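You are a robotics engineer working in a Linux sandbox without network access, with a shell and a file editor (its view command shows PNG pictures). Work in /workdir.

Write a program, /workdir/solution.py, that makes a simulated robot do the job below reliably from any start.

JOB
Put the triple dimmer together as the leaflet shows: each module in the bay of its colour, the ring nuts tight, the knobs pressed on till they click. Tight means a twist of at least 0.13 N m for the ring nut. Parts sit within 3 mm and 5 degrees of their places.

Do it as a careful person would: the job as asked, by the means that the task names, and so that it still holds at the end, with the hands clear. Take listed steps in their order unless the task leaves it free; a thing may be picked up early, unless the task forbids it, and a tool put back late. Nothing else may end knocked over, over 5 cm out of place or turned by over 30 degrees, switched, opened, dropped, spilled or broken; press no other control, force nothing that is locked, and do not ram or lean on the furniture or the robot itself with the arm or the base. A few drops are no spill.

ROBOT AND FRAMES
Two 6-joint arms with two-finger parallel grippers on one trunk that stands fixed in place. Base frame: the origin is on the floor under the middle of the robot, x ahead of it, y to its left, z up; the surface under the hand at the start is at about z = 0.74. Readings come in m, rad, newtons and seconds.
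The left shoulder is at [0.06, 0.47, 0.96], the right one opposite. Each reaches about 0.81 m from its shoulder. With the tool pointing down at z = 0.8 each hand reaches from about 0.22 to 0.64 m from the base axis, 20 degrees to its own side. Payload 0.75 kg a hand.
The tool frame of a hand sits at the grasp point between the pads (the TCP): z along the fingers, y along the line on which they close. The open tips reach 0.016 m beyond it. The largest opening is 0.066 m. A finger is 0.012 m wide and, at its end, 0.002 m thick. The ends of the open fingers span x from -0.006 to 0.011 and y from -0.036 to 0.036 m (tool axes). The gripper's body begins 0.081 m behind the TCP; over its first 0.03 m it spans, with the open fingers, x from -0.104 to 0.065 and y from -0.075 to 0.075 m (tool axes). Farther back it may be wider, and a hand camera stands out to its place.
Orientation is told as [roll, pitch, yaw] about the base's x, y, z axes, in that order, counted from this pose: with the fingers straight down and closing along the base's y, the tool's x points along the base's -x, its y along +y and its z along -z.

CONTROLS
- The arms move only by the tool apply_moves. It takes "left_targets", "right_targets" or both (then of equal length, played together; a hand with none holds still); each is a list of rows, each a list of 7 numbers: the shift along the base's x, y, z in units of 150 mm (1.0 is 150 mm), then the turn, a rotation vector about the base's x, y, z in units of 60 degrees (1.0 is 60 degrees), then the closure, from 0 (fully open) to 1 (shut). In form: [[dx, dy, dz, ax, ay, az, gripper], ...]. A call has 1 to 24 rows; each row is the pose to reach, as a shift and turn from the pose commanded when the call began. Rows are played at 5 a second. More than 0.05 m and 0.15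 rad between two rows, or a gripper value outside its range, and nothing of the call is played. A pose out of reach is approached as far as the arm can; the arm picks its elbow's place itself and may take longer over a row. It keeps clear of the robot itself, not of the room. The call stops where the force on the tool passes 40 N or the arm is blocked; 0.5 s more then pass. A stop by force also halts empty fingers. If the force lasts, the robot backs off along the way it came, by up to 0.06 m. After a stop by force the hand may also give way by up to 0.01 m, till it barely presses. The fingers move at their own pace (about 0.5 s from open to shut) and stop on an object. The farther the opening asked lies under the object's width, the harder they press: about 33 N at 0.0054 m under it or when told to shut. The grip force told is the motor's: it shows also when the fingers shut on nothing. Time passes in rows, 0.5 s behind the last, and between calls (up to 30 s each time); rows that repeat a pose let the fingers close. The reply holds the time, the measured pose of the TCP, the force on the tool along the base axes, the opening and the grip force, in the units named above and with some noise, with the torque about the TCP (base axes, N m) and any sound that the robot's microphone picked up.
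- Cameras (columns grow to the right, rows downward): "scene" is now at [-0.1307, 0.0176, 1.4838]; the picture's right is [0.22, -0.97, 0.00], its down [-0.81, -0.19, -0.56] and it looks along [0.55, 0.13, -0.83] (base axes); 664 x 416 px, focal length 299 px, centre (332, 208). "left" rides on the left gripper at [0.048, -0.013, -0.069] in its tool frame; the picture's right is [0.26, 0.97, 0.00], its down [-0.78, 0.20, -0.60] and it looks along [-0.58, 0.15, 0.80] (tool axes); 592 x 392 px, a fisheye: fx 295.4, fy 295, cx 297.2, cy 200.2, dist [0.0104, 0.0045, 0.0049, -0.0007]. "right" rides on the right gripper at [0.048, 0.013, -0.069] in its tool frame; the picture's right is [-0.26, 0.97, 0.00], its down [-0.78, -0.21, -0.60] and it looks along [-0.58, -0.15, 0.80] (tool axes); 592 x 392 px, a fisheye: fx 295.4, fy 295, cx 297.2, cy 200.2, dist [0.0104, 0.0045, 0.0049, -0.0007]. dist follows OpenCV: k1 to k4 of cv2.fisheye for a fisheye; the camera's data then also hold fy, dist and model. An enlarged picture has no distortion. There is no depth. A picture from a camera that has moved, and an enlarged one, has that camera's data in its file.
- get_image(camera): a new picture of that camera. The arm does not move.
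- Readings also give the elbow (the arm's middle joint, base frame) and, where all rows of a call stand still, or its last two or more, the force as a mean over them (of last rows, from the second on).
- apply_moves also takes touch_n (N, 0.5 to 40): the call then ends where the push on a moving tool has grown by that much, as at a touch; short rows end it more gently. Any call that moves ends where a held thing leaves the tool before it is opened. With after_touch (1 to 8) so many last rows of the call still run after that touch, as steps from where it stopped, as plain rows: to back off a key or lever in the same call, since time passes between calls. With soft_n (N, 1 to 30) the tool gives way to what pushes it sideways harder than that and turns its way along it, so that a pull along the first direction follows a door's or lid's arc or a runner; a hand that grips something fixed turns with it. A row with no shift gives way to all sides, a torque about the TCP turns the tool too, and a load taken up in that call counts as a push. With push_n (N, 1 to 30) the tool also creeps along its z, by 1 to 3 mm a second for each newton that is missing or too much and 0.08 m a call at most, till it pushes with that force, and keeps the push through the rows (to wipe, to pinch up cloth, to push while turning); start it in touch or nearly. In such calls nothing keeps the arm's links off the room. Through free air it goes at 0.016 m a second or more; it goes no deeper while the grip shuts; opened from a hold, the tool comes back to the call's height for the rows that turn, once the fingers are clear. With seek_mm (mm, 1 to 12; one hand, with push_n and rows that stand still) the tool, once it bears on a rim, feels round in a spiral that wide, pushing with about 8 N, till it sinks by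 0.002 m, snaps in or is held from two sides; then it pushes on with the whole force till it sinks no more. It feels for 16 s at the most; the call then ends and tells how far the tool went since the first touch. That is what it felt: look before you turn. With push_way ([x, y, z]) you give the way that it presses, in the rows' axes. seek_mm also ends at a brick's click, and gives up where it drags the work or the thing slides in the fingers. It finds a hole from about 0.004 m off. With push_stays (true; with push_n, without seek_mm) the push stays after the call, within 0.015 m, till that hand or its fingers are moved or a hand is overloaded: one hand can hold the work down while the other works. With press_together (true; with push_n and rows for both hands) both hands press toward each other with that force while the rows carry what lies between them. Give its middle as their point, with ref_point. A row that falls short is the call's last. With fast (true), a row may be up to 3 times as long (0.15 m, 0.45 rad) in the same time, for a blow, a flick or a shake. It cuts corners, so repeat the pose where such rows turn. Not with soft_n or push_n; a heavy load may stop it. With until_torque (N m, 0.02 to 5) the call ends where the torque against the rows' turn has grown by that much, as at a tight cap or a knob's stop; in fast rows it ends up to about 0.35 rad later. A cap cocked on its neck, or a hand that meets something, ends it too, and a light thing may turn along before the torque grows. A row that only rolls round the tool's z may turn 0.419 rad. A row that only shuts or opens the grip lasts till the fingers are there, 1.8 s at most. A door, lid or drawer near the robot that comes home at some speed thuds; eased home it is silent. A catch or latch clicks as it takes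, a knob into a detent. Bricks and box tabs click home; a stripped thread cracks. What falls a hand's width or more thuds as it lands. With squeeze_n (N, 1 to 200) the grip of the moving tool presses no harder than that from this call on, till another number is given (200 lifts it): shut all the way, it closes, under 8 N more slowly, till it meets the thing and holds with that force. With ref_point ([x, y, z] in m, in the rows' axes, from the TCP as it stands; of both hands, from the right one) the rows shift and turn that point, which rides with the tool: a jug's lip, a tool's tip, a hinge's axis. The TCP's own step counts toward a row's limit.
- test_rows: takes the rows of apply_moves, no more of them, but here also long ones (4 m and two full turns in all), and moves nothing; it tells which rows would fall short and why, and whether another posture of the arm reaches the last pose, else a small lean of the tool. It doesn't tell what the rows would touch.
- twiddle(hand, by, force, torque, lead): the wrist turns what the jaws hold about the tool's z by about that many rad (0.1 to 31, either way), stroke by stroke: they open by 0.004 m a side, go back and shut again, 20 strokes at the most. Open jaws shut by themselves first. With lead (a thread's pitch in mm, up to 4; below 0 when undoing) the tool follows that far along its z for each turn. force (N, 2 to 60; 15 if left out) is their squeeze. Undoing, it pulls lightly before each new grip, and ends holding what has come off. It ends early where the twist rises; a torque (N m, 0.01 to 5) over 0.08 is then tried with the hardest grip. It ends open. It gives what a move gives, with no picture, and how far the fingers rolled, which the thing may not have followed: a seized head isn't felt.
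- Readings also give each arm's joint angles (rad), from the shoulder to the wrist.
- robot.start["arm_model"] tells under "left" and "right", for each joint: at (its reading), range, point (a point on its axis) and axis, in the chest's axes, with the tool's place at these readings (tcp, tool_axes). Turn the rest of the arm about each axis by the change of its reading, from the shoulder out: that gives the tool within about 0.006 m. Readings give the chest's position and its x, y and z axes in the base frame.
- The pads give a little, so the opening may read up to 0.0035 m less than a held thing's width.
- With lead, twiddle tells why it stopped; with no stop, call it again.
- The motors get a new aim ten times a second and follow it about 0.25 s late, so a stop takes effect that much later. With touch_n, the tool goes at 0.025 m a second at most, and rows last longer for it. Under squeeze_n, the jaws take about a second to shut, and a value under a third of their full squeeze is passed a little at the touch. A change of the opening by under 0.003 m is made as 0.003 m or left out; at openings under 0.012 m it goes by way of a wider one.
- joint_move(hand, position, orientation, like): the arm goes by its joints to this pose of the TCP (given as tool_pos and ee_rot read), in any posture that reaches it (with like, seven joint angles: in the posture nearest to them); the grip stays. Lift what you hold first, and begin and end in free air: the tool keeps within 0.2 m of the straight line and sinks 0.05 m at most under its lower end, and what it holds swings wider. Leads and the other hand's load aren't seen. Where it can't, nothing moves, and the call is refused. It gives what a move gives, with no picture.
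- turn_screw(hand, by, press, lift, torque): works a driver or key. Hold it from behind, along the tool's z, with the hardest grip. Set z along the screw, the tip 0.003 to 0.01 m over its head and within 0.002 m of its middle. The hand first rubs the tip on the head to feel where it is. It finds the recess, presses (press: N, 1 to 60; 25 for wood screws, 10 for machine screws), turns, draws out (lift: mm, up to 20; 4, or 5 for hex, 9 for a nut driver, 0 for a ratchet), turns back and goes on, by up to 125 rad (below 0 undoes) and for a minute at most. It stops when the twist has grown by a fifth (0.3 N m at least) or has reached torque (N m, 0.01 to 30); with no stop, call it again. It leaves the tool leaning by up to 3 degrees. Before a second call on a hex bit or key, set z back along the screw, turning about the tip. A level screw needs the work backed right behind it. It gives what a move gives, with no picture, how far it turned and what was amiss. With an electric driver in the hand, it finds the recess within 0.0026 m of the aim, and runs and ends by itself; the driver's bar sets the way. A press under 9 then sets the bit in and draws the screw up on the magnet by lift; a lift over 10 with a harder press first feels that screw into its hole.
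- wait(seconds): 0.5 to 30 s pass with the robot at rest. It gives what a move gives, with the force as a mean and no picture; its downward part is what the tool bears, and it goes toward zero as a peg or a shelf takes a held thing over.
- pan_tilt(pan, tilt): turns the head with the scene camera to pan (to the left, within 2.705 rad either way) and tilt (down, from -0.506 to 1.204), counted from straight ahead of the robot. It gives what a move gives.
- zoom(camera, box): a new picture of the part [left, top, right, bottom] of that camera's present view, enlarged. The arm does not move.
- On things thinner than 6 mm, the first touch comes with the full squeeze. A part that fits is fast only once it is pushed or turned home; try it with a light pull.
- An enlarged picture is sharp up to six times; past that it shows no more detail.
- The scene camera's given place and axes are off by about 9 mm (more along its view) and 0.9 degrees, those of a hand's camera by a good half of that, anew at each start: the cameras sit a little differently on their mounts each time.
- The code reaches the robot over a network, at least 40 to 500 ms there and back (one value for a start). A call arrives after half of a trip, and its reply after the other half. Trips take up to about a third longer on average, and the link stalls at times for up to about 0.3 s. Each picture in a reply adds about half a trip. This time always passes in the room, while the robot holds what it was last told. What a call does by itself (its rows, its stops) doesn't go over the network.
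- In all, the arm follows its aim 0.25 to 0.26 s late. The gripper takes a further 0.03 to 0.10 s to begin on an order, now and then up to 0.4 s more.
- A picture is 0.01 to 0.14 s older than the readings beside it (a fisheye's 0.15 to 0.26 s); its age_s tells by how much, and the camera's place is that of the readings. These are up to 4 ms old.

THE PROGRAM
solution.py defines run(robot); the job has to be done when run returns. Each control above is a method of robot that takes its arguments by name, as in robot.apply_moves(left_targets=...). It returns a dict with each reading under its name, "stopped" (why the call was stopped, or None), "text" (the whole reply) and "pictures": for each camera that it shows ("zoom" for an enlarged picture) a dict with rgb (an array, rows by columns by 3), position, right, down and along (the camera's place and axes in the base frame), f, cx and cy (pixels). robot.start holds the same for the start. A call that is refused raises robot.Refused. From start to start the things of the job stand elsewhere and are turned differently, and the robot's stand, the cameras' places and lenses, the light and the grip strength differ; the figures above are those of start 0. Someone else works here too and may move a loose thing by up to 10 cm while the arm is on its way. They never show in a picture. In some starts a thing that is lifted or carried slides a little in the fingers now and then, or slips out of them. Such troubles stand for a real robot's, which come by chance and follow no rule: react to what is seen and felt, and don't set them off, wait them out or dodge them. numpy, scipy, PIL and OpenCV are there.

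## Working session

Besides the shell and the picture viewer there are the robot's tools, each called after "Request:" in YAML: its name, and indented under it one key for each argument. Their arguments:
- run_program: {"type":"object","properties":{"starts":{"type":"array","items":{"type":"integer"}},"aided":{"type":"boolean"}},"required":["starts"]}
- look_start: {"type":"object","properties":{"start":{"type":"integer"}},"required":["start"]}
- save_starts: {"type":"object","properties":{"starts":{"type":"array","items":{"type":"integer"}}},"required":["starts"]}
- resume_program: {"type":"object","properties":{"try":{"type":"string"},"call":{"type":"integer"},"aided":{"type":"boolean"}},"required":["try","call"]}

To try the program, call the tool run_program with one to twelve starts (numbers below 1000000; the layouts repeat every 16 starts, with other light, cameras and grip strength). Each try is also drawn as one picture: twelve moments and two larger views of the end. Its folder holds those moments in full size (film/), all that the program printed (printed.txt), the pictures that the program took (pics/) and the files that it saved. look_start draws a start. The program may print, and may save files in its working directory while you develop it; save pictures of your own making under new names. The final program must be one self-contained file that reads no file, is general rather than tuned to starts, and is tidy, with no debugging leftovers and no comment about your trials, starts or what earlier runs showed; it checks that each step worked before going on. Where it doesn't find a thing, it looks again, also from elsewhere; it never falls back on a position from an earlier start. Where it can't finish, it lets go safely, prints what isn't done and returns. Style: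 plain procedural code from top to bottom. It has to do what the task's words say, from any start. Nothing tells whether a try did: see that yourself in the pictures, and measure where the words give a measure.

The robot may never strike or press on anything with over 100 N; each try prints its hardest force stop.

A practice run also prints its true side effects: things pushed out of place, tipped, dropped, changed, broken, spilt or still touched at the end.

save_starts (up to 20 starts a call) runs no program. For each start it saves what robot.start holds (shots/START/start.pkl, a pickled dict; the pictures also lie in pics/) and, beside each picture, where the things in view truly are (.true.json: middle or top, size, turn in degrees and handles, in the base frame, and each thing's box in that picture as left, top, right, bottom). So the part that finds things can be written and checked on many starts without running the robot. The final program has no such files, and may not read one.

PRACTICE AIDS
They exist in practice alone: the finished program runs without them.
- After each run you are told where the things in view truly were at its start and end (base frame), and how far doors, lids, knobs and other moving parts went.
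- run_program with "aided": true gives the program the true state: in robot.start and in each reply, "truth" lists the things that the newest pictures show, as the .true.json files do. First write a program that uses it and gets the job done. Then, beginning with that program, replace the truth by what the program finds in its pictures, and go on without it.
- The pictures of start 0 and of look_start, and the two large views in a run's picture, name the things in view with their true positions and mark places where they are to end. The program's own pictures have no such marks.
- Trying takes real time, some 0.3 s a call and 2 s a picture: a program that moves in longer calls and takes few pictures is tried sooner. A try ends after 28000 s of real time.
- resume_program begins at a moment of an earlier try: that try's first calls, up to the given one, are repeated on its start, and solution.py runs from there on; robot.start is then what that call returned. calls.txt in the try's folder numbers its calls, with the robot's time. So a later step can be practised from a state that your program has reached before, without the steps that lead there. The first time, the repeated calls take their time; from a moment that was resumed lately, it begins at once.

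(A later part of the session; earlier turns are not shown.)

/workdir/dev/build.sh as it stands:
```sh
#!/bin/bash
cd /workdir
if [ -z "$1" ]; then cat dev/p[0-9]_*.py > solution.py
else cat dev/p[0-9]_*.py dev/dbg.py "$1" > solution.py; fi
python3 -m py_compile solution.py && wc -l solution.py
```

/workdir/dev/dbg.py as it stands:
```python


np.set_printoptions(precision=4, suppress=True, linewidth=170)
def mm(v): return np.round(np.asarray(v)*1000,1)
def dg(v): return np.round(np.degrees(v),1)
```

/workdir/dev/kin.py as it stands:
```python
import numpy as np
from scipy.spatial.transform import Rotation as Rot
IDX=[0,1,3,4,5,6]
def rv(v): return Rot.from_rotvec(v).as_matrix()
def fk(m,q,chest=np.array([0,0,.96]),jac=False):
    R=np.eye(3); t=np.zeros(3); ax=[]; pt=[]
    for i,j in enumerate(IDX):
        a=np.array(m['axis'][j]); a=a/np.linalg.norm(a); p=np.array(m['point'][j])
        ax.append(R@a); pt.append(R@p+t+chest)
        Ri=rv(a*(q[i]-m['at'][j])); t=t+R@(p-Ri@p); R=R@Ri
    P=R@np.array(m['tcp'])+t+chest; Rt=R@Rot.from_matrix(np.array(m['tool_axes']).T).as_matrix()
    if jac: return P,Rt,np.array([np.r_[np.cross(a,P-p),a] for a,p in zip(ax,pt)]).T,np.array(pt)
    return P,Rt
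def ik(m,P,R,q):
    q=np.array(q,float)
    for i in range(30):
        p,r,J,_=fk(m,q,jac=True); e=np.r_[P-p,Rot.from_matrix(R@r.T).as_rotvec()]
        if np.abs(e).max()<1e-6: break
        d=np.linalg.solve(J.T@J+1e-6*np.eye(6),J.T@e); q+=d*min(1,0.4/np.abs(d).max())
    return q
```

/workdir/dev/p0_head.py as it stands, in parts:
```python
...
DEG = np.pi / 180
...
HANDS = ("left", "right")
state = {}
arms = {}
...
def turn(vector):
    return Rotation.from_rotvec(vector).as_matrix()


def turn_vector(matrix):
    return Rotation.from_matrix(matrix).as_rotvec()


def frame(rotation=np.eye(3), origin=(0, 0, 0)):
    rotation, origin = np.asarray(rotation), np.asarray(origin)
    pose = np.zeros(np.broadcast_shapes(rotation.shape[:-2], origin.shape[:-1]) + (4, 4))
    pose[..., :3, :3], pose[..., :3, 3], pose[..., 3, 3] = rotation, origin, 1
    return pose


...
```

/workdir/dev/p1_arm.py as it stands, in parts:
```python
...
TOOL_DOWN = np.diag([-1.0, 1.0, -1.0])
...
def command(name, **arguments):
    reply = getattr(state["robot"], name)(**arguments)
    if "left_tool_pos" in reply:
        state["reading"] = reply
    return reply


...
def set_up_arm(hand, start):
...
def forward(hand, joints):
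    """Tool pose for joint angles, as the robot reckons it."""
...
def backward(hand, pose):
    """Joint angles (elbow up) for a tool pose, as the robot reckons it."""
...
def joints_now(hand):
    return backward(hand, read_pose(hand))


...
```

```bash
cd /workdir; cat dev/vis0.py; cat tmp/cal1.py; cat tmp/truth.txt | head -60
```

```text
import numpy as np, cv2
from scipy.spatial.transform import Rotation as Rot
from scipy.spatial import ConvexHull
np.set_printoptions(precision=4, suppress=True, linewidth=170)
def rv(v): return Rot.from_rotvec(v).as_matrix()
def frame(R=np.eye(3),p=(0,0,0)):
    T=np.eye(4); T[:3,:3]=R; T[:3,3]=p; return T
def put(T,X): return X@T[:3,:3].T+T[:3,3]
inv=np.linalg.inv
def camT(p): return frame(Rot.from_matrix(np.array([p['right'],p['down'],p['along']]).T).as_matrix(),p['position'])
def pix(p,c):
    if p.get('model')=='fisheye':
        r=np.maximum(np.hypot(c[...,0],c[...,1]),1e-9); t=np.arctan2(r,c[...,2]); k=p['dist']
        s=t*(1+k[0]*t**2+k[1]*t**4+k[2]*t**6+k[3]*t**8)/r
        return np.stack([p['cx']+p['f']*c[...,0]*s,p['cy']+p['fy']*c[...,1]*s],-1)-0.5
    z=np.maximum(c[...,2],1e-4)
    return np.stack([p['cx']+p['f']*c[...,0]/z,p['cy']+p.get('fy',p['f'])*c[...,1]/z],-1)-0.5
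def sample(img,u):
    s=u.shape[:-1]; u=u.reshape(-1,2).astype(np.float32); n=len(u); w=1024; m=-(-n//w)*w
    v=np.zeros((m,2),np.float32); v[:n]=u
    o=cv2.remap(img,v.reshape(-1,w,2),None,cv2.INTER_LINEAR,borderMode=cv2.BORDER_REPLICATE)
    return o.reshape(m,-1)[:n].reshape(*s,-1)
def hull(V):
    return np.unique(np.round(ConvexHull(V).equations,7),axis=0)
def corners(lo,hi): return np.array([[x,y,z] for x in(lo[0],hi[0]) for y in(lo[1],hi[1]) for z in(lo[2],hi[2])])
def hidden(P,eye,solids,skin=0.0003):
    out=np.zeros(len(P),bool)
    for E in solids:
        a=P@E[:,:3].T+E[:,3]+skin; b=eye@E[:,:3].T+E[:,3]+skin; d=b-a
        t=-a/np.where(np.abs(d)<1e-12,1e-12,d)
        out|=np.maximum(np.where(d<0,t,0).max(1),0)<np.minimum(np.where(d>=0,t,1).min(1),1)
    return out
def seg(a,b,step=0.003):
    a=np.array(a,float); b=np.array(b,float); L=np.linalg.norm(b-a); n=max(2,int(L/step+0.137))
    return np.c_[a+np.outer((np.arange(n)+.5)/n,b-a),np.tile((b-a)/L,(n,1))]
def loop(V,step=0.003): return np.vstack([seg(V[i],V[(i+1)%len(V)],step) for i in range(len(V))])
def rect(x,y,z,c=(0,0)): return [(c[0]+a*x,c[1]+b*y,z) for a,b in((-1,-1),(-1,1),(1,1),(1,-1))]
def prep(p):
    if 'img' not in p: p['img']=cv2.GaussianBlur(p['rgb'].astype(np.float32)/255,(0,0),0.7)
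    return p['img']
def normals(p,T,E):
    c=put(T,E[:,:3]); u=pix(p,c); t=pix(p,c+1e-4*E[:,3:6]@T[:3,:3].T)-u; t/=np.linalg.norm(t,axis=1)[:,None]+1e-12
    return c,u,t,np.c_[-t[:,1],t[:,0]]
def inside(p,u,m=4):
    h,w=p['rgb'].shape[:2]; ok=(u[...,0]>m)&(u[...,0]<w-m)&(u[...,1]>m)&(u[...,1]<h-m)
    if p.get('model')=='fisheye': ok&=np.hypot(u[...,0]-296,u[...,1]-196)<310
    return ok
def find_edges(p,u,t,n,reach):
    s=np.arange(-reach-1.5,reach+1.6,0.5)
    prof=sample(prep(p),u[:,None,None]+s[None,:,None,None]*n[:,None,None]+np.array([-1.5,0,1.5])[None,None,:,None]*t[:,None,None]).mean(2)
    g=np.linalg.norm(prof[:,4:]-prof[:,:-4],axis=2); s=s[2:-2]
    pk=(g[:,1:-1]>=g[:,2:])&(g[:,1:-1]>g[:,:-2])
    sc=pk*np.tanh(g[:,1:-1]/0.08)*np.exp(-.5*(s[1:-1]/(0.7*reach))**2)
    k=sc.argmax(1)+1; i=np.arange(len(u)); a,b,c=g[i,k-1],g[i,k],g[i,k+1]
    return s[k]+0.5*np.clip(.5*(a-c)/np.minimum(a-2*b+c,-1e-9),-1,1), np.tanh((b/0.06)**2)*(sc.max(1)>0)
def twist(x): return frame(rv(x[3:]),x[:3])
def untwist(T): return np.r_[T[:3,3],Rot.from_matrix(T[:3,:3]).as_rotvec()]
def fit(p,T,edges,T0,sig,reaches=(8,6,4,3,2,2,1.5,1.5)):
    W=np.diag(1/np.array(sig)**2)
    for reach in reaches:
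        E=edges(T); c,u,t,n=normals(p,T,E); ok=inside(p,u); E,u,t,n=E[ok],u[ok],t[ok],n[ok]
        d,w=find_edges(p,u,t,n,reach); goal=u+d[:,None]*n
        for it in range(3):
            u=pix(p,put(T,E[:,:3])); r=((goal-u)*n).sum(1)
            J=np.stack([((pix(p,put(T@twist(e*1e-5),E[:,:3]))-u)*n).sum(1)/1e-5 for e in np.eye(6)],1)
            ww=w/(1+(r/(0.3*reach))**2)
            H=J.T@(J*ww[:,None]); x=np.linalg.solve(H+W,J.T@(ww*r)-W@untwist(inv(T0)@T)); T=T@twist(x)
    return T,H,(w*(np.abs(r)<0.7)).sum()/len(r),(E,goal,n,ww,r)
def draw(p,T,E,sc=2,col=(0,255,0),im=None):
    if im is None: im=cv2.resize(p['rgb'][:,:,::-1].copy(),None,fx=sc,fy=sc,interpolation=cv2.INTER_CUBIC)
    for q in pix(p,put(T,E[:,:3])): 
        if np.abs(q).max()<5000: cv2.circle(im,tuple(np.round(((q+.5)*sc-.5)*16).astype(int)),12,col,-1,cv2.LINE_AA,4)
    return im
import sys; sys.path.insert(0,'/workdir/dev')
from vis0 import *
import pickle
from scipy.optimize import least_squares
R0=np.diag([-1.,1.,-1.])
G=dict(ix=22.8,iy=81.4,fz=4.,pitch=50.4,px=16.,py=10.,wy=12.,w0=12.,w1=24.)
def housing(G):
    g={k:v/1000 for k,v in G.items()}
    E=[loop(rect(.029,.084,.03)),loop(rect(g['ix'],g['iy'],.03))]
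    for k in(-1,0,1):
        y=k*g['pitch']; E.append(loop(rect(g['px'],g['py'],g['fz'],(0,y)),.002))
        E.append(loop([(-.029,y-g['wy'],g['w0']),(-.029,y+g['wy'],g['w0']),(-.029,y+g['wy'],g['w1']),(-.029,y-g['wy'],g['w1'])],.002))
    for x,y,_ in rect(.029,.084,0): E.append(seg((x,y,.010),(x,y,.03),.002))
    E.append(seg((-.029,-.06,0),(-.029,.06,0))); E.append(seg((.029,-.06,0),(.029,.06,0)))
    return np.vstack(E)
SOL=[hull(corners(*b)) for b in [((-.029,-.084,0),(-.0228,.084,.03)),((.0228,-.084,0),(.029,.084,.03)),((-.029,-.084,0),(.029,-.0814,.03)),((-.029,.0814,0),(.029,.084,.03)),((-.029,-.084,0),(.029,.084,.004))]]
for k in(-1,0,1):
    for s in(-1,1): SOL.append(hull(corners((-.023,k*.0504+s*.0157-.002,0),(.023,k*.0504+s*.0157+.002,.0135))))
def mkedges(p,E0,idx=False):
    dark=cv2.dilate(cv2.morphologyEx((cv2.GaussianBlur(p['rgb'],(0,0),1).max(2)<62).astype(np.uint8),cv2.MORPH_OPEN,np.ones((5,5))),np.ones((9,9))).astype(np.float32)
    def edges(T):
        eye=inv(T)[:3,3]; ok=~hidden(E0[:,:3],eye,SOL,.0001)
        ok&=sample(dark,pix(p,put(T,E0[:,:3])))[:,0]<.5
        if eye[0]>-.04: ok&=~((np.abs(E0[:,0]+.029)<1e-6)&(E0[:,2]<.025)&(np.abs(E0[:,1])<.08))
        ok&=~((np.abs(np.abs(E0[:,0])-.029)<1e-6)&(np.abs(E0[:,1])>.083)&(E0[:,2]<.0299)&(np.sign(E0[:,0])*eye[0]>.029)&(np.sign(E0[:,1])*eye[1]>.084))
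        return np.c_[E0,np.arange(len(E0))][ok]
    return edges
def coarse(p,T,E):
    img=prep(p); b=cv2.GaussianBlur(img,(0,0),1.3); gx=cv2.Sobel(b,-1,1,0)/8; gy=cv2.Sobel(b,-1,0,1)/8
    g=np.dstack([(gx*gx).sum(2),(gx*gy).sum(2),(gy*gy).sum(2)]); out=[]
    E=E[::2]; d=np.stack(np.meshgrid(np.arange(-45,46,2.),np.arange(-45,46,2.)),-1).reshape(-1,2)
    for a in(-.06,-.03,0,.03,.06):
      for s in(.94,1,1.06):
        T1=T@twist(np.r_[0,0,0,0,0,a]); T1[:3,3]*=s
        c,u,t,n=normals(p,T1,E); v=sample(g,u[None]+d[:,None])
        sc=np.tanh(np.sqrt(np.maximum(v[...,0]*n[:,0]**2+2*v[...,1]*n[:,0]*n[:,1]+v[...,2]*n[:,1]**2,0))/.03).mean(1)
        k=sc.argmax(); out.append((sc[k],frame(rv([-d[k,1]/p['f'],d[k,0]/p['f'],0]))@T1))
    return sorted(out,key=lambda o:-o[0])
if __name__=='__main__':
  res=[]; ims=[]
  E0=housing(G)
  for run in sys.argv[1:]:
    for L in pickle.load(open(f'runs/{run}/log.pkl','rb')):
        if L['tag']!='cal': continue
        p=L['pic']; Hc=[t for t in L['truth'] if t['name']=='dimmer housing']; Hw=frame(p=[.43,-.03,.752])
        T0=inv(camT(p))@Hw; ed=mkedges(p,E0)
        best=max((fit(p,T1,ed,T0,[.03]*3+[.1]*3,(4,3,3,2,2,1.5,1.5)) for _,T1 in coarse(p,T0,ed(T0))[:4]),key=lambda o:o[2])
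        T,H,q,ex=best; C=Hw@inv(T); Cr=camT(p)
        print(run,L['cam'],'q %.2f'%q,len(ex[0]),'rms %.2f'%np.sqrt((ex[3]*ex[4]**2).sum()/ex[3].sum()),'dp',np.round((C[:3,3]-Cr[:3,3])*1000,1),'dr',np.round(np.degrees(Rot.from_matrix(C[:3,:3]@Cr[:3,:3].T).as_rotvec()),1),'dr tool',np.round(np.degrees(Rot.from_matrix(Cr[:3,:3].T@C[:3,:3]).as_rotvec()),1))
        res.append(dict(run=run,cam=L['cam'],T=T,H=H,q=q,ex=ex,read=L['read'],pic={k:v for k,v in p.items() if k not in('img','rgb')}))
        if len(ims)<4: ims.append(draw(p,T,ex[0],1.5))
  pickle.dump(res,open('tmp/cal1.pkl','wb')); cv2.imwrite('tmp/m.png',np.vstack([np.hstack(ims[:2]),np.hstack(ims[2:4])]))
--- 0
   blue dimmer module [0.246, 0.187, 0.753] [0.026, 0.044, 0.053] yaw 3.0 tilt 90 [0.74, 0.766]
   brass face plate [0.495, -0.255, 0.762] [0.168, 0.058, 0.003] yaw -90.0 tilt 0 [0.761, 0.764]
   brass knob [0.369, 0.254, 0.764] [0.03, 0.03, 0.024] yaw -150.0 tilt 0 [0.752, 0.776]
   brass knob [0.497, 0.163, 0.764] [0.03, 0.03, 0.024] yaw -170.0 tilt 0 [0.752, 0.776]
   brass knob [0.622, 0.22, 0.754] [0.03, 0.03, 0.024] yaw -90.0 tilt 92 [0.736, 0.773]
   dimmer board [0.44, -0.03, 0.75] [0.64, 0.3, 0.021] yaw -90.0 tilt 0 [0.74, 0.761]
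   dimmer housing [0.43, -0.03, 0.767] [0.168, 0.058, 0.03] yaw -90.0 tilt 0 [0.752, 0.782]
   green dimmer module [0.498, 0.312, 0.773] [0.026, 0.044, 0.053] yaw -27.0 tilt 18 [0.739, 0.806]
   grey t-shirt [0.403, 0.498, 0.781] None yaw None tilt None None
   insulating shield [0.395, -0.255, 0.762] [0.168, 0.058, 0.003] yaw -90.0 tilt 0 [0.761, 0.764]
   leaflet [0.732, -0.145, 0.873] [0.42, 0.193, 0.265] yaw -92.0 tilt 0 [0.74, 1.005]
   red dimmer module [0.543, 0.08, 0.778] [0.026, 0.044, 0.053] yaw -127.0 tilt 0 [0.752, 0.805]
   ring nut [0.445, 0.132, 0.756] [0.02, 0.019, 0.008] yaw -15.0 tilt 0 [0.752, 0.76]
   ring nut [0.551, -0.001, 0.756] [0.02, 0.019, 0.008] yaw -134.0 tilt 0 [0.752, 0.76]
   ring nut [0.575, 0.283, 0.756] [0.02, 0.019, 0.008] yaw -86.0 tilt 0 [0.752, 0.76]
--- 1
   blue dimmer module [0.611, 0.279, 0.773] [0.026, 0.044, 0.053] yaw -81.0 tilt 23 [0.74, 0.806]
   brass face plate [0.495, -0.205, 0.762] [0.168, 0.058, 0.003] yaw -90.0 tilt 0 [0.761, 0.764]
   brass knob [0.306, -0.11, 0.764] [0.03, 0.03, 0.024] yaw 168.0 tilt 0 [0.752, 0.776]
   brass knob [0.445, 0.178, 0.764] [0.03, 0.03, 0.024] yaw -85.0 tilt 0 [0.752, 0.776]
   brass knob [0.584, 0.017, 0.764] [0.03, 0.03, 0.024] yaw 4.0 tilt 0 [0.752, 0.776]
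   dimmer board [0.44, 0.02, 0.75] [0.64, 0.3, 0.021] yaw -90.0 tilt 0 [0.74, 0.761]
   dimmer housing [0.43, 0.02, 0.767] [0.168, 0.058, 0.03] yaw -90.0 tilt 0 [0.752, 0.782]
   green dimmer module [0.569, 0.101, 0.778] [0.026, 0.044, 0.053] yaw -131.0 tilt 0 [0.752, 0.805]
   insulating shield [0.395, -0.205, 0.762] [0.168, 0.058, 0.003] yaw -90.0 tilt 0 [0.761, 0.764]
   red dimmer module [0.391, 0.254, 0.778] [0.026, 0.044, 0.053] yaw -110.0 tilt 0 [0.752, 0.805]
   ring nut [0.373, 0.153, 0.756] [0.02, 0.019, 0.008] yaw -103.0 tilt 0 [0.752, 0.76]
   ring nut [0.563, 0.16, 0.756] [0.02, 0.019, 0.008] yaw 124.0 tilt 0 [0.752, 0.76]
   ring nut [0.575, 0.321, 0.756] [0.02, 0.019, 0.008] yaw -84.0 tilt 0 [0.752, 0.76]
--- 2
   blue dimmer module [0.613, 0.254, 0.778] [0.026, 0.044, 0.053] yaw 82.0 tilt 0 [0.752, 0.805]
   brass face plate [0.545, -0.205, 0.762] [0.168, 0.058, 0.003] yaw -90.0 tilt 0 [0.761, 0.764]
   brass knob [0.341, 0.23, 0.764] [0.03, 0.03, 0.024] yaw 29.0 tilt 0 [0.752, 0.776]
   brass knob [0.398, 0.164, 0.764] [0.03, 0.03, 0.024] yaw 135.0 tilt 0 [0.752, 0.776]
   brass knob [0.5, 0.368, 0.754] [0.03, 0.03, 0.024] yaw -6.0 tilt 92 [0.736, 0.773]
   dimmer board [0.49, 0.02, 0.75] [0.64, 0.3, 0.021] yaw -90.0 tilt 0 [0.74, 0.761]
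   dimmer housing [0.48, 0.02, 0.767] [0.168, 0.058, 0.03] yaw -90.0 tilt 0 [0.752, 0.782]
   green dimmer module [0.574, 0.071, 0.778] [0.026, 0.044, 0.053] yaw -50.0 tilt 0 [0.752, 0.805]
   grey t-shirt [0.453, 0.548, 0.781] None yaw None tilt None None
   insulating shield [0.445, -0.205, 0.762] [0.168, 0.058, 0.003] yaw -90.0 tilt 0 [0.761, 0.764]
   leaflet [0.784, 0.05, 0.873] [0.42, 0.193, 0.265] yaw -85.0 tilt 0 [0.74, 1.005]
   red dimmer module [0.506, 0.247, 0.778] [0.026, 0.044, 0.053] yaw -152.0 tilt 0 [0.752, 0.805]
   ring nut [0.377, 0.352, 0.75] [0.02, 0.019, 0.008] yaw -178.0 tilt 90 [0.737, 0.762]
   ring nut [0.452, 0.184, 0.756] [0.02, 0.019, 0.008] yaw 114.0 tilt 0 [0.752, 0.76]
   ring nut [0.543, -0.022, 0.756] [0.02, 0.019, 0.008] yaw 52.0 tilt 0 [0.752, 0.76]
--- 3
   blue dimmer module [0.308, 0.093, 0.778] [0.026, 0.044, 0.053] yaw 31.0 tilt 0 [0.752, 0.805]
   brass face plate [0.495, -0.255, 0.762] [0.168, 0.058, 0.003] yaw -90.0 tilt 0 [0.761, 0.764]
   brass knob [0.309, 0.354, 0.752] [0.03, 0.03, 0.024] yaw -41.0 tilt 180 [0.74, 0.764]
   brass knob [0.545, 0.159, 0.764] [0.03, 0.03, 0.024] yaw -92.0 tilt 0 [0.752, 0.776]
   brass knob [0.549, 0.074, 0.764] [0.03, 0.03, 0.024] yaw -174.0 tilt 0 [0.752, 0.776]
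   dimmer board [0.44, -0.03, 0.75] [0.64, 0.3, 0.021] yaw -90.0 tilt 0 [0.74, 0.761]
   dimmer housing [0.43, -0.03, 0.767] [0.168, 0.058, 0.03] yaw -90.0 tilt 0 [0.752, 0.782]
   green dimmer module [0.514, 0.332, 0.753] [0.026, 0.044, 0.053] yaw -178.0 tilt 90 [0.74, 0.766]
   grey t-shirt [0.403, 0.498, 0.781] None yaw None tilt None None
   insulating shield [0.395, -0.255, 0.762] [0.168, 0.058, 0.003] yaw -90.0 tilt 0 [0.761, 0.764]
   leaflet [0.737, 0.042, 0.873] [0.42, 0.193, 0.265] yaw -97.0 tilt 0 [0.74, 1.005]
   red dimmer module [0.462, 0.087, 0.778] [0.026, 0.044, 0.053] yaw -86.0 tilt 0 [0.752, 0.805]
   ring nut [0.573, 0.115, 0.756] [0.02, 0.019, 0.008] yaw 95.0 tilt 0 [0.752, 0.76]
```

```bash
cd /workdir; sed -n 61,260p tmp/truth.txt | grep -v "board\|shield\|face plate\|t-shirt" | sed -e 's/\[0.02, 0.019, 0.008\]//; s/\[0.03, 0.03, 0.024\]//; s/\[0.026, 0.044, 0.053\]//; s/\[0.168, 0.058, 0.03\]//; s/\[0.42, 0.193, 0.265\]//; s/ dimmer module//; s/brass //; s/ring //' | awk '{$1=$1};1' | cut -d'[' -f1,2 | paste -sd' ' | sed 's/--- /\n---/g'; cat dev/e1.py; cat tmp/cal4.py; cat tmp/fing.py
```

```text
nut [0.574, 0.234, 0.756] yaw -170.0 tilt 0  nut [0.578, 0.013, 0.756] yaw -163.0 tilt 0  
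---4 blue [0.368, 0.137, 0.778] yaw 69.0 tilt 0  knob [0.305, 0.141, 0.764] yaw 95.0 tilt 0  knob [0.312, 0.235, 0.764] yaw -81.0 tilt 0  knob [0.526, 0.036, 0.764] yaw -149.0 tilt 0  dimmer housing [0.43, -0.03, 0.767] yaw -90.0 tilt 0  green [0.544, 0.268, 0.778] yaw -77.0 tilt 0  leaflet [0.736, 0.053, 0.873] yaw -96.0 tilt 0  red [0.462, 0.12, 0.778] yaw -17.0 tilt 0  nut [0.309, 0.299, 0.75] yaw 165.0 tilt 42  nut [0.458, 0.284, 0.756] yaw -102.0 tilt 0  nut [0.464, 0.216, 0.756] yaw -164.0 tilt 0  
---5 blue [0.313, 0.186, 0.778] yaw -63.0 tilt 0  knob [0.264, 0.117, 0.754] yaw 89.0 tilt 92  knob [0.436, 0.173, 0.764] yaw -93.0 tilt 0  knob [0.566, 0.004, 0.764] yaw 5.0 tilt 0  dimmer housing [0.43, -0.03, 0.767] yaw -90.0 tilt 0  green [0.575, 0.252, 0.778] yaw -19.0 tilt 0  red [0.554, -0.067, 0.778] yaw -9.0 tilt 0  nut [0.479, 0.154, 0.756] yaw -46.0 tilt 0  nut [0.551, 0.149, 0.756] yaw 77.0 tilt 0  nut [0.562, 0.067, 0.756] yaw -144.0 tilt 0  
---6 blue [0.644, 0.201, 0.778] yaw 178.0 tilt 0  knob [0.362, 0.236, 0.754] yaw -86.0 tilt 92  knob [0.512, 0.159, 0.764] yaw 175.0 tilt 0  knob [0.581, 0.266, 0.764] yaw 4.0 tilt 0  dimmer housing [0.53, 0.02, 0.767] yaw -90.0 tilt 0  green [0.581, 0.388, 0.753] yaw 2.0 tilt 90  red [0.676, 0.064, 0.778] yaw -174.0 tilt 0  nut [0.512, 0.2, 0.756] yaw 172.0 tilt 0  
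---7 blue [0.505, 0.029, 0.778] yaw 64.0 tilt 0  knob [0.508, 0.196, 0.764] yaw 75.0 tilt 0  knob [0.517, -0.05, 0.764] yaw -58.0 tilt 0  knob [0.56, 0.09, 0.764] yaw -82.0 tilt 0  dimmer housing [0.43, -0.03, 0.767] yaw -90.0 tilt 0  green [0.313, 0.129, 0.778] yaw 48.0 tilt 0  leaflet [0.743, 0.072, 0.873] yaw -79.0 tilt 0  red [0.421, 0.091, 0.778] yaw -102.0 tilt 0  nut [0.327, 0.216, 0.756] yaw 160.0 tilt 0  nut [0.367, 0.253, 0.756] yaw -164.0 tilt 0  
---8 blue [0.655, 0.156, 0.778] yaw 100.0 tilt 0  knob [0.433, 0.139, 0.764] yaw -69.0 tilt 0  knob [0.504, 0.19, 0.764] yaw 69.0 tilt 0  knob [0.518, 0.254, 0.764] yaw -65.0 tilt 0  dimmer housing [0.53, -0.03, 0.767] yaw -90.0 tilt 0  green [0.572, 0.276, 0.778] yaw 178.0 tilt 0  red [0.447, 0.231, 0.778] yaw -76.0 tilt 0  nut [0.416, 0.186, 0.756] yaw 73.0 tilt 0  nut [0.616, 0.301, 0.744] yaw -21.0 tilt 0  nut [0.626, -0.125, 0.756] yaw 73.0 tilt 0  
---9 blue [0.291, 0.208, 0.778] yaw -21.0 tilt 0  knob [0.4, 0.109, 0.764] yaw -91.0 tilt 0  knob [0.491, 0.011, 0.764] yaw -67.0 tilt 0  knob [0.538, 0.242, 0.764] yaw 47.0 tilt 0  dimmer housing [0.43, -0.03, 0.767] yaw -90.0 tilt 0  green [0.453, 0.337, 0.753] yaw -138.0 tilt 90  leaflet [0.746, -0.07, 0.873] yaw -81.0 tilt 0  red [0.371, 0.239, 0.778] yaw -37.0 tilt 0  nut [0.293, 0.299, 0.749] yaw 122.0 tilt 44  nut [0.445, 0.129, 0.756] yaw 100.0 tilt 0  nut [0.559, 0.004, 0.756] yaw -101.0 tilt 0  
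---10 blue [0.497, -0.082, 0.778] yaw 41.0 tilt 0  knob [0.384, 0.13, 0.764] yaw -134.0 tilt 0  knob [0.548, 0.086, 0.764] yaw -26.0 tilt 0  knob [0.61, 0.031, 0.754] yaw 94.0 tilt 92  dimmer housing [0.43, -0.03, 0.767] yaw -90.0 tilt 0  green [0.302, 0.177, 0.778] yaw -5.0 tilt 0  leaflet [0.741, -0.001, 0.873] yaw -89.0 tilt 0  red [0.473, 0.116, 0.778] yaw 178.0 tilt 0  nut [0.368, 0.207, 0.756] yaw -79.0 tilt 0  nut [0.436, 0.232, 0.756] yaw -107.0 tilt 0  nut [0.487, 0.297, 0.75] yaw 117.0 tilt 51  
---11 blue [0.503, 0.338, 0.753] yaw 162.0 tilt 90  knob [0.33, 0.252, 0.764] yaw 1.0 tilt 0  knob [0.427, 0.138, 0.764] yaw 115.0 tilt 0  knob [0.534, 0.061, 0.764] yaw -168.0 tilt 0  dimmer housing [0.43, -0.03, 0.767] yaw -90.0 tilt 0  green [0.549, 0.311, 0.773] yaw -12.0 tilt 23  red [0.475, 0.11, 0.778] yaw 175.0 tilt 0  nut [0.507, 0.166, 0.756] yaw 133.0 tilt 0  nut [0.539, 0.238, 0.756] yaw 166.0 tilt 0  nut [0.582, -0.13, 0.756] yaw -126.0 tilt 0  
---12 blue [0.238, 0.209, 0.753] yaw -18.0 tilt 90  knob [0.307, 0.098, 0.764] yaw -51.0 tilt 0  knob [0.419, 0.202, 0.764] yaw 83.0 tilt 0  knob [0.585, 0.167, 0.764] yaw 88.0 tilt 0  dimmer housing [0.43, -0.03, 0.767] yaw -90.0 tilt 0  green [0.235, 0.278, 0.753] yaw 86.0 tilt 90  leaflet [0.744, -0.057, 0.873] yaw -97.0 tilt 0  red [0.586, 0.238, 0.778] yaw 156.0 tilt 0  nut [0.509, 0.071, 0.756] yaw 180.0 tilt 0  nut [0.524, -0.052, 0.756] yaw 159.0 tilt 0  nut [0.581, 0.299, 0.749] yaw 25.0 tilt 42  
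---13 blue [0.532, 0.21, 0.778] yaw 18.0 tilt 0  knob [0.327, 0.163, 0.764] yaw 11.0 tilt 0  knob [0.389, 0.306, 0.764] yaw -135.0 tilt 0  knob [0.448, -0.011, 0.764] yaw 25.0 tilt 0  dimmer housing [0.38, 0.02, 0.767] yaw -90.0 tilt 0  green [0.464, 0.085, 0.778] yaw 124.0 tilt 0  leaflet [0.696, -0.086, 0.873] yaw -96.0 tilt 0  red [0.537, 0.383, 0.753] yaw 166.0 tilt 90  nut [0.482, 0.135, 0.756] yaw -117.0 tilt 0  
---14 blue [0.54, -0.011, 0.778] yaw -41.0 tilt 0  knob [0.308, 0.268, 0.764] yaw -113.0 tilt 0  knob [0.414, 0.257, 0.764] yaw 81.0 tilt 0  knob [0.475, 0.111, 0.764] yaw -26.0 tilt 0  dimmer housing [0.43, -0.03, 0.767] yaw -90.0 tilt 0  green [0.554, 0.208, 0.778] yaw -50.0 tilt 0  leaflet [0.742, 0.02, 0.873] yaw -96.0 tilt 0  red [0.534, 0.113, 0.778] yaw 153.0 tilt 0  nut [0.486, 0.201, 0.756] yaw -36.0 tilt 0  nut [0.537, 0.056, 0.756] yaw 80.0 tilt 0  nut [0.586, 0.106, 0.756] yaw 145.0 tilt 0  
---15 blue [0.449, 0.115, 0.778] yaw -31.0 tilt 0  knob [0.36, 0.214, 0.764] yaw -41.0 tilt 0  knob [0.509, 0.0, 0.764] yaw -60.0 tilt 0  knob [0.568, 0.177, 0.764] yaw -122.0 tilt 0  dimmer housing [0.43, -0.03, 0.767] yaw -90.0 tilt 0  green [0.29, 0.34, 0.753] yaw -145.0 tilt 90  leaflet [0.747, -0.028, 0.873] yaw -88.0 tilt 0  red [0.562, 0.081, 0.778] yaw -13.0 tilt 0  nut [0.294, 0.217, 0.756] yaw -174.0 tilt 0  nut [0.443, 0.164, 0.756] yaw -84.0 tilt 0  nut [0.574, 0.288, 0.756] yaw 43.0 tilt 0 
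def run(robot):
    state.update(robot=robot, reading=robot.start)
    for h in HANDS: set_up_arm(h, robot.start)
    rng=np.random.default_rng(0)
    for h in HANDS:
        s=arms[h]['side']; print(h, joints_now(h), state['reading'][h+'_joint angles'])
        q0=joints_now(h); q1=joints_for(h,frame(turn(-15*DEG*Y)@TOOL_DOWN,(0.43,s*0.12,0.87)))
        follow(h,np.linspace(q0,q1,12)[1:]); print('first',mm(q1-joints_now(h)))
        for d in (0.03,-0.03,0.03,-0.03,0.01,-0.01,0.01,0.004,0.004,-0.004,-0.004):
            q0=joints_now(h); dq=d*np.array([1,1,-1,1,1,1]); r=follow(h,[q0+dq])
            print(d,'moved',mm((joints_now(h)-q0)*[1,1,-1,1,1,1]),'lead',mm(arms[h]['lead']))
        p=read_pose(h)[:3,3]; command('wait',seconds=3); print('creep',mm(read_pose(h)[:3,3]-p))
import sys; sys.path.insert(0,'/workdir/dev'); sys.path.insert(0,'/workdir/tmp')
from vis0 import *
import kin, pickle
from scipy.optimize import least_squares
res=pickle.load(open('tmp/cal1.pkl','rb')); R0=np.diag([-1.,1.,-1.]); Hw=frame(p=[.43,-.03,.752])
for run in('006_start0','006_start7'):
  st=pickle.load(open('shots/%s/start.pkl'%run.split('start')[1],'rb'))
  for cam in('left','right'):
    m=st['arm_model'][cam]; data=[]; qp=None; Ms=[]
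    for r in res:
        if r['run']!=run or r['cam']!=cam: continue
        rd=r['read']; P=np.array(rd[cam+'_tool_pos']); R=Rot.from_euler('xyz',rd[cam+'_ee_rot']).as_matrix()@R0
        Ms.append(untwist(inv(frame(R,P))@camT(r['pic'])))
    M=twist(np.median(Ms,0))
    for r in res:
        if r['run']!=run or r['cam']!=cam: continue
        rd=r['read']; F=camT(r['pic'])@inv(M)
        q=kin.ik(m,F[:3,3],F[:3,:3],np.array(rd[cam+'_joint angles'])[kin.IDX]); p,Rk,J,pts=kin.fk(m,q,jac=True)
        ax=J[3:].T; g=np.array([0,0,-1.])
        tq=lambda X,n:np.array([ax[j]@np.cross(X-pts[j],g) if j<n else 0 for j in range(6)])
        tau=tq(pts[2],2)*1.0+tq(pts[4],3)*1.0+tq(p-0.11*Rk[:,2]-0.015*Rk[:,0],6)*1.0
        dirn=np.sign(q-qp) if qp is not None else np.zeros(6); qp=q
        E,goal,n,w,rr=r['ex']; k=np.flatnonzero(w>.5)[::3]
        if r['q']>.7: data.append((q,tau,dirn,E[k,:3],goal[k],n[k],r['pic']))
    print(run,cam,len(data))
    qm=np.mean([d[0] for d in data],0)
    def resid(x,mode):
        o=[]
        for q,tau,dirn,X,goal,n,pic in data:
            dq=x[:6].copy(); pic=dict(pic)
            if 'g' in mode: dq+=x[12:18]*tau
            if 'b' in mode: dq+=x[18:24]*dirn
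            if 's' in mode: dq+=x[24:30]*np.tanh(tau/.005)
            if 'k' in mode: dq+=x[30:36]*(q-qm)
            if 'f' in mode: pic['f']*=1+x[42]; pic['fy']*=1+x[42]
            if 'c' in mode: pic['cx']+=x[43]*295; pic['cy']+=x[44]*295
            p,Rk=kin.fk(m,q+dq); F=frame(Rk,p)@M@twist(x[6:12])
            if 'w' in mode: F=twist(x[36:42])@F
            o.append(((pix(pic,put(inv(F)@Hw,X))-goal)*n).sum(1))
        return np.concatenate(o)
    for mode in('','f','fc','fg','fgb','fgs','fgk','fgw'):
        f=lambda x:np.r_[resid(x,mode)*.3,x/np.r_[[.05]*6,[.005]*3,[.01]*3,[.2]*6,[.02]*18,[.01]*6,[.02]*3]]
        x=least_squares(f,np.zeros(45),method='lm',max_nfev=400).x; e=resid(x,mode)
        print('  %-4s'%mode,'rms %.2f'%np.sqrt((e**2).mean()),'off',np.degrees(x[:6]).round(1),'cam',(x[6:9]*1000).round(1),np.degrees(x[9:12]).round(1),'f',x[42:].round(3), *( ['g',x[12:18].round(3)] if mode=='fg' else []),*(['b',np.degrees(x[18:24]).round(2)] if 'b' in mode else []),*(['s',np.degrees(x[24:30]).round(2)] if 's' in mode else []),*(['k',x[30:36].round(3)] if 'k' in mode else []),*(['w',x[36:42].round(3)] if 'w' in mode else []))
import sys; sys.path.insert(0,'/workdir/dev')
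from vis0 import *
import pickle
from scipy.optimize import least_squares
R0=np.diag([-1.,1.,-1.])
Ls=[L for L in pickle.load(open('runs/007_start0/log.pkl','rb')) if L['tag']=='finger']
def mount(p,rd,h): return inv(frame(Rot.from_euler('xyz',rd[h+'_ee_rot']).as_matrix()@R0,rd[h+'_tool_pos']))@camT(p)
M={h:mount(L['pic'],L['read'],h) for L in Ls for h in[L['cam']]}
print(M)
def lines(g,w):
    xa,xb,xc,yc,xd,yd,th,y0=g/1000; out=[]
    for s in(-1,1):
        f=lambda x,y,z:np.array([x,s*(w/2+y0+y),z])
        out+=[(f(xa,0,.016),f(xb,0,.016)),(f(xb,0,.016),f(xc,yc,-.02)),(f(xa,th,.016),f(xd,yd,-.02))]
    return out
pts={0:[[(138,148),(137,184)],[(137,184),(0,465)],[(134,145),(0,157)],[(405,212),(389,243)],[(389,243),(448,532)],[(410,213),(532,277)]],
     3:[[(98,231),(118,266)],[(118,266),(66,532)],[(93,233),(0,287)],[(406,155),(408,198)],[(408,198),(532,407)],[(412,153),(532,162)]]}
obs=[(i,k,np.array(v)/.9) for i in pts for k,v in enumerate(pts[i])]
cal={'left':np.r_[-.003,.0011,-.0082,np.radians([-.3,.1,.3])],'right':np.r_[.0019,-.0023,.0032,np.radians([.2,0,0])]}
def T_of(x,h): return inv(M[h]@twist(x[8:14] if h=='left' else x[14:20]))
def res(x):
    o=[]
    for i,k,U in obs:
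        L=Ls[i]; a,b=[pix(L['pic'],put(T_of(x,L['cam']),q)) for q in lines(x[:8],L['read'][L['cam']+'_grip_width'])[k]]
        n=np.array([a[1]-b[1],b[0]-a[0]]); n/=np.linalg.norm(n); o.append((U-a)@n/np.sqrt(len(U)/2))
    return np.concatenate(o)
x0=np.r_[6,-6,-18,0,18,12,2,0,cal['left'],cal['right']]; sg=np.r_[[10]*6,1,1,[.002]*3,[.003]*3,[.002]*3,[.003]*3]
x=least_squares(lambda x:np.r_[res(x)*2,(x-x0)/sg],x0).x; print(x[:8],np.abs(res(x)).max())
for reach in(8,4,2):
    obs=[]
    for i,L in enumerate(Ls):
        p=L['pic']; T=T_of(x,L['cam']); w=L['read'][L['cam']+'_grip_width']
        for k,(a,b) in enumerate(lines(x[:8],w)):
            E=seg(a+(b-a)*.08,a+(b-a)*(.92 if k%3!=2 else .5),.0005); c,u,t,n=normals(p,T,E); ok=inside(p,u,10)
            if w<.02 and (k//3==(0 if L['cam']=='left' else 1)) and k%3!=2: continue
            d,ww=find_edges(p,u,t,n,reach); ok&=ww>.7
            if ok.sum()>4: obs.append((i,k,(u+d[:,None]*n)[ok]))
    x=least_squares(lambda x:np.r_[res(x)*2,(x-x0)/sg],x,loss='soft_l1').x; print(x[:8],x[8:11]*1000,np.degrees(x[11:14]),x[14:17]*1000,np.degrees(x[17:]),np.sqrt((res(x)**2).sum()/len(obs)/2))
ims=[draw(L['pic'],T_of(x,L['cam']),np.vstack([seg(a,b,.001) for a,b in lines(x[:8],L['read'][L['cam']+'_grip_width'])]),1) for L in Ls]
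cv2.imwrite('tmp/m.png',np.vstack([np.hstack(ims[:3]),np.hstack(ims[3:])])[::1,::1][100:1100])
for h in M:
    a=[]
    for s in range(16):
        d=pickle.load(open(f'shots/{s}/start.pkl','rb')); a.append(untwist(mount(d['pictures'][h],d,h)))
    print(h,np.mean(a,0).round(5).tolist(),np.std(a,0))
```

View /workdir/start0/pics/000_scene.png

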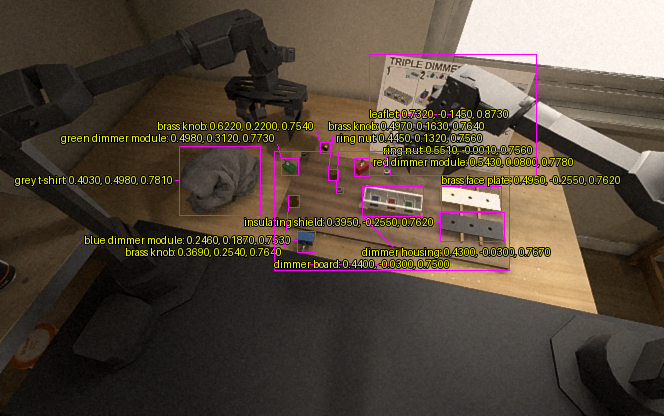

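```bash
cd /workdir; python3 -c "import matplotlib; print(matplotlib.__version__)"; python3 -c "import numba" ; python3 -c "import mujoco"; cat > dev/e2.py <<'EOF'
import pickle
def run(robot):
    state.update(robot=robot, reading=robot.start)
    for h in HANDS: set_up_arm(h, robot.start)
    rng=np.random.default_rng(0)
    log=[]
    aim={}
    for h in HANDS:
        s=arms[h]['side']; P=frame(turn(-15*DEG*Y)@TOOL_DOWN,(0.43,s*0.2,0.90))
        r=command('joint_move',hand=h,position=P[:3,3].tolist(),orientation=Rotation.from_matrix(P[:3,:3]@TOOL_DOWN).as_euler('xyz').tolist())
        print(r['text'])
        aim[h]=backward(h,P)
        print(h,mm(aim[h]-joints_now(h)))
    def go(path,tag):
        a={}
        for h in HANDS:
            o=forward(h,aim[h])
            a[h+'_targets']=[[*((p[:3,3]-o[:3,3])/0.15),*(turn_vector(p[:3,:3]@o[:3,:3].T)/(60*DEG)),0.0] for p in forward(h,aim[h]+np.array(path))]
            aim[h]=aim[h]+path[-1]
        r=command('apply_moves',**a)
        log.append(dict(tag=tag,path=np.array(path),aim=dict(aim),q={h:joints_now(h) for h in HANDS},r={k:v for k,v in r.items() if k not in('pictures','truth')}))
        if r['stopped']: print(r['text'])
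    w=np.array([1,1,-1,1,1,1.])
    for n,d in((14,.003),(20,-.003),(20,.003),(6,0),(10,-.006),(6,0)):
        for i in range(n): go([w*d],'stair')
    base=dict(aim)
    for i in range(70):
        tgt=base['left']+rng.uniform(-.04,.04,6)
        d=tgt-aim['left']; go([d/2,d]+[d]*int(rng.integers(0,4)),'rand')
        if i%3==0: go([d*0],'still')
    print(log[-1]['r']['text'])
    pickle.dump(log,open('log.pkl','wb'))
EOF
dev/build.sh dev/e2.py
```

```text
255 solution.pyTraceback (most recent call last):
  File "<string>", line 1, in <module>
    import matplotlib; print(matplotlib.__version__)
    ^^^^^^^^^^^^^^^^^
ModuleNotFoundError: No module named 'matplotlib'
Traceback (most recent call last):
  File "<string>", line 1, in <module>
    import numba
ModuleNotFoundError: No module named 'numba'
```

Request:
run_program:
  starts: [7]

```text
start 7: the program ran to its end; ended at 225 s after 172 calls; force stops 0; side effects: none; picture: runs/009_start7/film.png
truly, at the start (base frame, m): blue dimmer module middle [0.505, 0.029, 0.778], turned 64.0 degrees; red dimmer module middle [0.421, 0.091, 0.778], turned -102.0 degrees; green dimmer module middle [0.313, 0.129, 0.778], turned 48.0 degrees; insulating shield middle [0.395, -0.255, 0.762], turned -90.0 degrees; brass face plate middle [0.495, -0.255, 0.762], turned -90.0 degrees; ring nut middle [0.367, 0.253, 0.756], turned -164.0 degrees; ring nut middle [0.327, 0.216, 0.756], turned 160.0 degrees; brass knob middle [0.508, 0.196, 0.764], turned 75.0 degrees; brass knob middle [0.517, -0.05, 0.764], turned -58.0 degrees; brass knob middle [0.56, 0.09, 0.764], turned -82.0 degrees; dimmer housing middle [0.43, -0.03, 0.767], turned -90.0 degrees; dimmer board middle [0.44, -0.03,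 0.75], turned -90.0 degrees; grey t-shirt middle [0.403, 0.498, 0.781], its own corners (two of the hem, then the upper outer ends) [[0.534, 0.497, 0.743], [0.387, 0.474, 0.742], [0.5, 0.602, 0.741], [0.488, 0.431, 0.741]], the middle of its top edge [0.273, 0.523, 0.747], 13% lying open; leaflet middle [0.743, 0.072, 0.873], turned -79.0 degrees
truly, at the end (base frame, m): blue dimmer module middle [0.505, 0.029, 0.778], turned 64.0 degrees; red dimmer module middle [0.421, 0.091, 0.778], turned -102.0 degrees; green dimmer module middle [0.313, 0.129, 0.778], turned 48.0 degrees; insulating shield middle [0.395, -0.255, 0.762], turned -90.0 degrees; brass face plate middle [0.495, -0.255, 0.762], turned -90.0 degrees; ring nut middle [0.367, 0.253, 0.756], turned -164.0 degrees; ring nut middle [0.327, 0.216, 0.756], turned 160.0 degrees; ring nut middle [0.487, 0.075, 0.756], turned 108.0 degrees; brass knob middle [0.508, 0.196, 0.764], turned 75.0 degrees; brass knob middle [0.517, -0.05, 0.764], turned -58.0 degrees; brass knob middle [0.56, 0.09, 0.764], turned -82.0 degrees; dimmer housing middle [0.43, -0.03, 0.767], turned -90.0 degrees; dimmer board middle [0.44, -0.03, 0.75], turned -90.0 degrees; grey t-shirt middle [0.403, 0.498, 0.781], its own corners (two of the hem, then the upper outer ends) [[0.534, 0.497, 0.743], [0.387, 0.474, 0.742], [0.5, 0.602, 0.741], [0.488, 0.431, 0.741]], the middle of its top edge [0.273, 0.523, 0.747], 13% lying open; leaflet middle [0.743, 0.072, 0.873], turned -79.0 degrees
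 [0.4287, 0.2013, 0.8984]
left_ee_rot: [0.002, -0.25, 0.001]
left_contact_force: [0.7, -1.1, 1.1]
left_torque: [0.05, 0.08, 0.05]
left_grip_width: 0.0661
left_gripper_force: 0.0
left_joint angles: [0.7, 0.316, 0.0, 1.721, -0.202, 0.925, 0.808]
left_elbow: [0.1751, 0.3729, 1.227]
right_tool_pos: [0.3433, -0.0777, 0.9665]
right_ee_rot: [-0.012, 0.007, 0.004]
right_contact_force: [1.5, 0.9, 0.8]
right_torque: [-0.05, -0.01, 0.0]
right_grip_width: 0.0661
right_gripper_force: 0.0
right_joint angles: [0.946, 0.469, 0.0, 1.216, 0.0, 1.471, 0.942]
right_elbow: [0.1709, -0.3171, 1.2012]
chest position: [0.0, 0.0001, 0.9599]
chest axes: [[1.0, 0.0, 0.0], [0.0, 1.0, 0.0], [0.0, 0.0, 1.0]]
head pan, tilt: [0.178, 0.998]
left [ 3.1 -2.1 -0.5 -9.1 -6.6  7.1]
time_s: 3.1
left_tool_pos: [0.429, 0.2011, 0.8977]
left_ee_rot: [0.002, -0.25, 0.001]
left_contact_force: [-0.6, 0.3, 2.2]
left_torque: [0.03, 0.1, 0.05]
left_grip_width: 0.0661
left_gripper_force: 0.0
left_joint angles: [0.7, 0.318, 0.0, 1.721, -0.202, 0.922, 0.808]
left_elbow: [0.1751, 0.3729, 1.227]
right_tool_pos: [0.4271, -0.2015, 0.8851]
right_ee_rot: [-0.023, -0.232, -0.002]
right_contact_force: [5.7, 4.2, -1.6]
right_torque: [-0.02, 0.09, -0.01]
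right_grip_width: 0.0661
right_gripper_force: 0.1
right_joint angles: [0.705, 0.346, 0.0, 1.719, -0.209, 0.925, 0.824]
right_elbow: [0.1801, -0.3682, 1.222]
chest position: [0.0, 0.0001, 0.9599]
chest axes: [[1.0, 0.0, 0.0], [0.0, 1.0, 0.0], [0.0, 0.0, 1.0]]
head pan, tilt: [0.178, 0.998]
right [ -1.3 -32.8   0.9  -1.9  -6.6  -7. ]
time_s: 225.0
left_tool_pos: [0.434, 0.223, 0.8869]
left_ee_rot: [0.017, -0.241, 0.024]
left_contact_force: [1.1, -1.1, 1.8]
left_mean force: [0.78, -0.46, 2.07]
left_torque: [-0.01, 0.03, 0.04]
left_grip_width: 0.0661
left_gripper_force: 0.1
left_joint angles: [0.656, 0.318, 0.0, 1.761, -0.209, 0.897, 0.799]
left_elbow: [0.1789, 0.3781, 1.226]
right_tool_pos: [0.4311, -0.2238, 0.8858]
right_ee_rot: [-0.019, -0.237, -0.023]
right_contact_force: [0.2, 0.9, 2.2]
right_mean force: [0.62, 0.72, 1.53]
right_torque: [-0.07, 0.11, -0.05]
right_grip_width: 0.0661
right_gripper_force: 0.1
right_joint angles: [0.66, 0.312, 0.0, 1.772, -0.211, 0.894, 0.801]
right_elbow: [0.178, -0.3787, 1.2269]
left joints allow a turn about the tool's z of: [3.84, -2.269]
right joints allow a turn about the tool's z of: [2.269, -3.84]
chest position: [0.0, 0.0001, 0.9599]
chest axes: [[1.0, 0.0, 0.0], [0.0, 1.0, 0.0], [0.0, 0.0, 1.0]]
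head pan, tilt: [0.178, 0.998]
```

```bash
cd /workdir; cat > tmp/plot.py <<'EOF'
import numpy as np, cv2
COL=[(200,0,0),(0,0,220),(0,150,0),(150,0,150),(0,150,150),(80,80,80)]
def panel(series,title='',w=420,h=260,lines=True):
    im=np.full((h,w,3),255,np.uint8)
    xs=np.concatenate([np.asarray(s[0],float) for s in series]); ys=np.concatenate([np.asarray(s[1],float) for s in series])
    x0,x1,y0,y1=xs.min(),xs.max()+1e-9,ys.min(),ys.max()+1e-9
    f=lambda x,y:(int(35+(x-x0)/(x1-x0)*(w-45)),int(h-20-(y-y0)/(y1-y0)*(h-38)))
    def ticks(a,b):
        s=10**np.floor(np.log10((b-a)/3)); s*=[m for m in(1,2,5,10) if (b-a)/(s*m)<8][0]; return np.arange(np.ceil(a/s)*s,b,s)
    for t in ticks(y0,y1): cv2.line(im,f(x0,t),f(x1,t),(225,225,225)); cv2.putText(im,'%g'%round(t,6),(1,f(x0,t)[1]+3),0,.33,(0,0,0))
    for t in ticks(x0,x1): cv2.line(im,f(t,y0),f(t,y1),(225,225,225)); cv2.putText(im,'%g'%round(t,6),(f(t,y0)[0]-8,h-6),0,.33,(0,0,0))
    for k,s in enumerate(series):
        P=[f(x,y) for x,y in zip(s[0],s[1])]
        for i,p in enumerate(P):
            cv2.circle(im,p,1,COL[k%6],-1)
            if lines and i: cv2.line(im,P[i-1],p,COL[k%6],1,cv2.LINE_AA)
    cv2.putText(im,title,(40,12),0,.42,(0,0,0)); return im
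def save(name,panels,cols):
    while len(panels)%cols: panels.append(np.full_like(panels[0],255))
    cv2.imwrite(name,np.vstack([np.hstack(panels[i:i+cols]) for i in range(0,len(panels),cols)]))
EOF
cat > tmp/id1.py <<'EOF'
import sys; sys.path[:0]=['/workdir','/workdir/tmp']
from plot import *
import pickle
L=pickle.load(open('runs/009_start7/log.pkl','rb'))
S=[l for l in L if l['tag']=='stair']; P=[]
for j in range(6):
    ser=[]
    for h in('left','right'):
        a=np.array([l['aim'][h][j] for l in S]); q=np.array([l['q'][h][j] for l in S])
        if h=='left': ser.append((np.arange(len(S)),(a-a[0])*1e3))
        ser.append((np.arange(len(S)),(q-a[0])*1e3))
    P.append(panel(ser,'joint %d'%j,w=480,h=300))
save('tmp/m.png',P,3)
EOF
python3 tmp/id1.py
```

```text
(no output)
```

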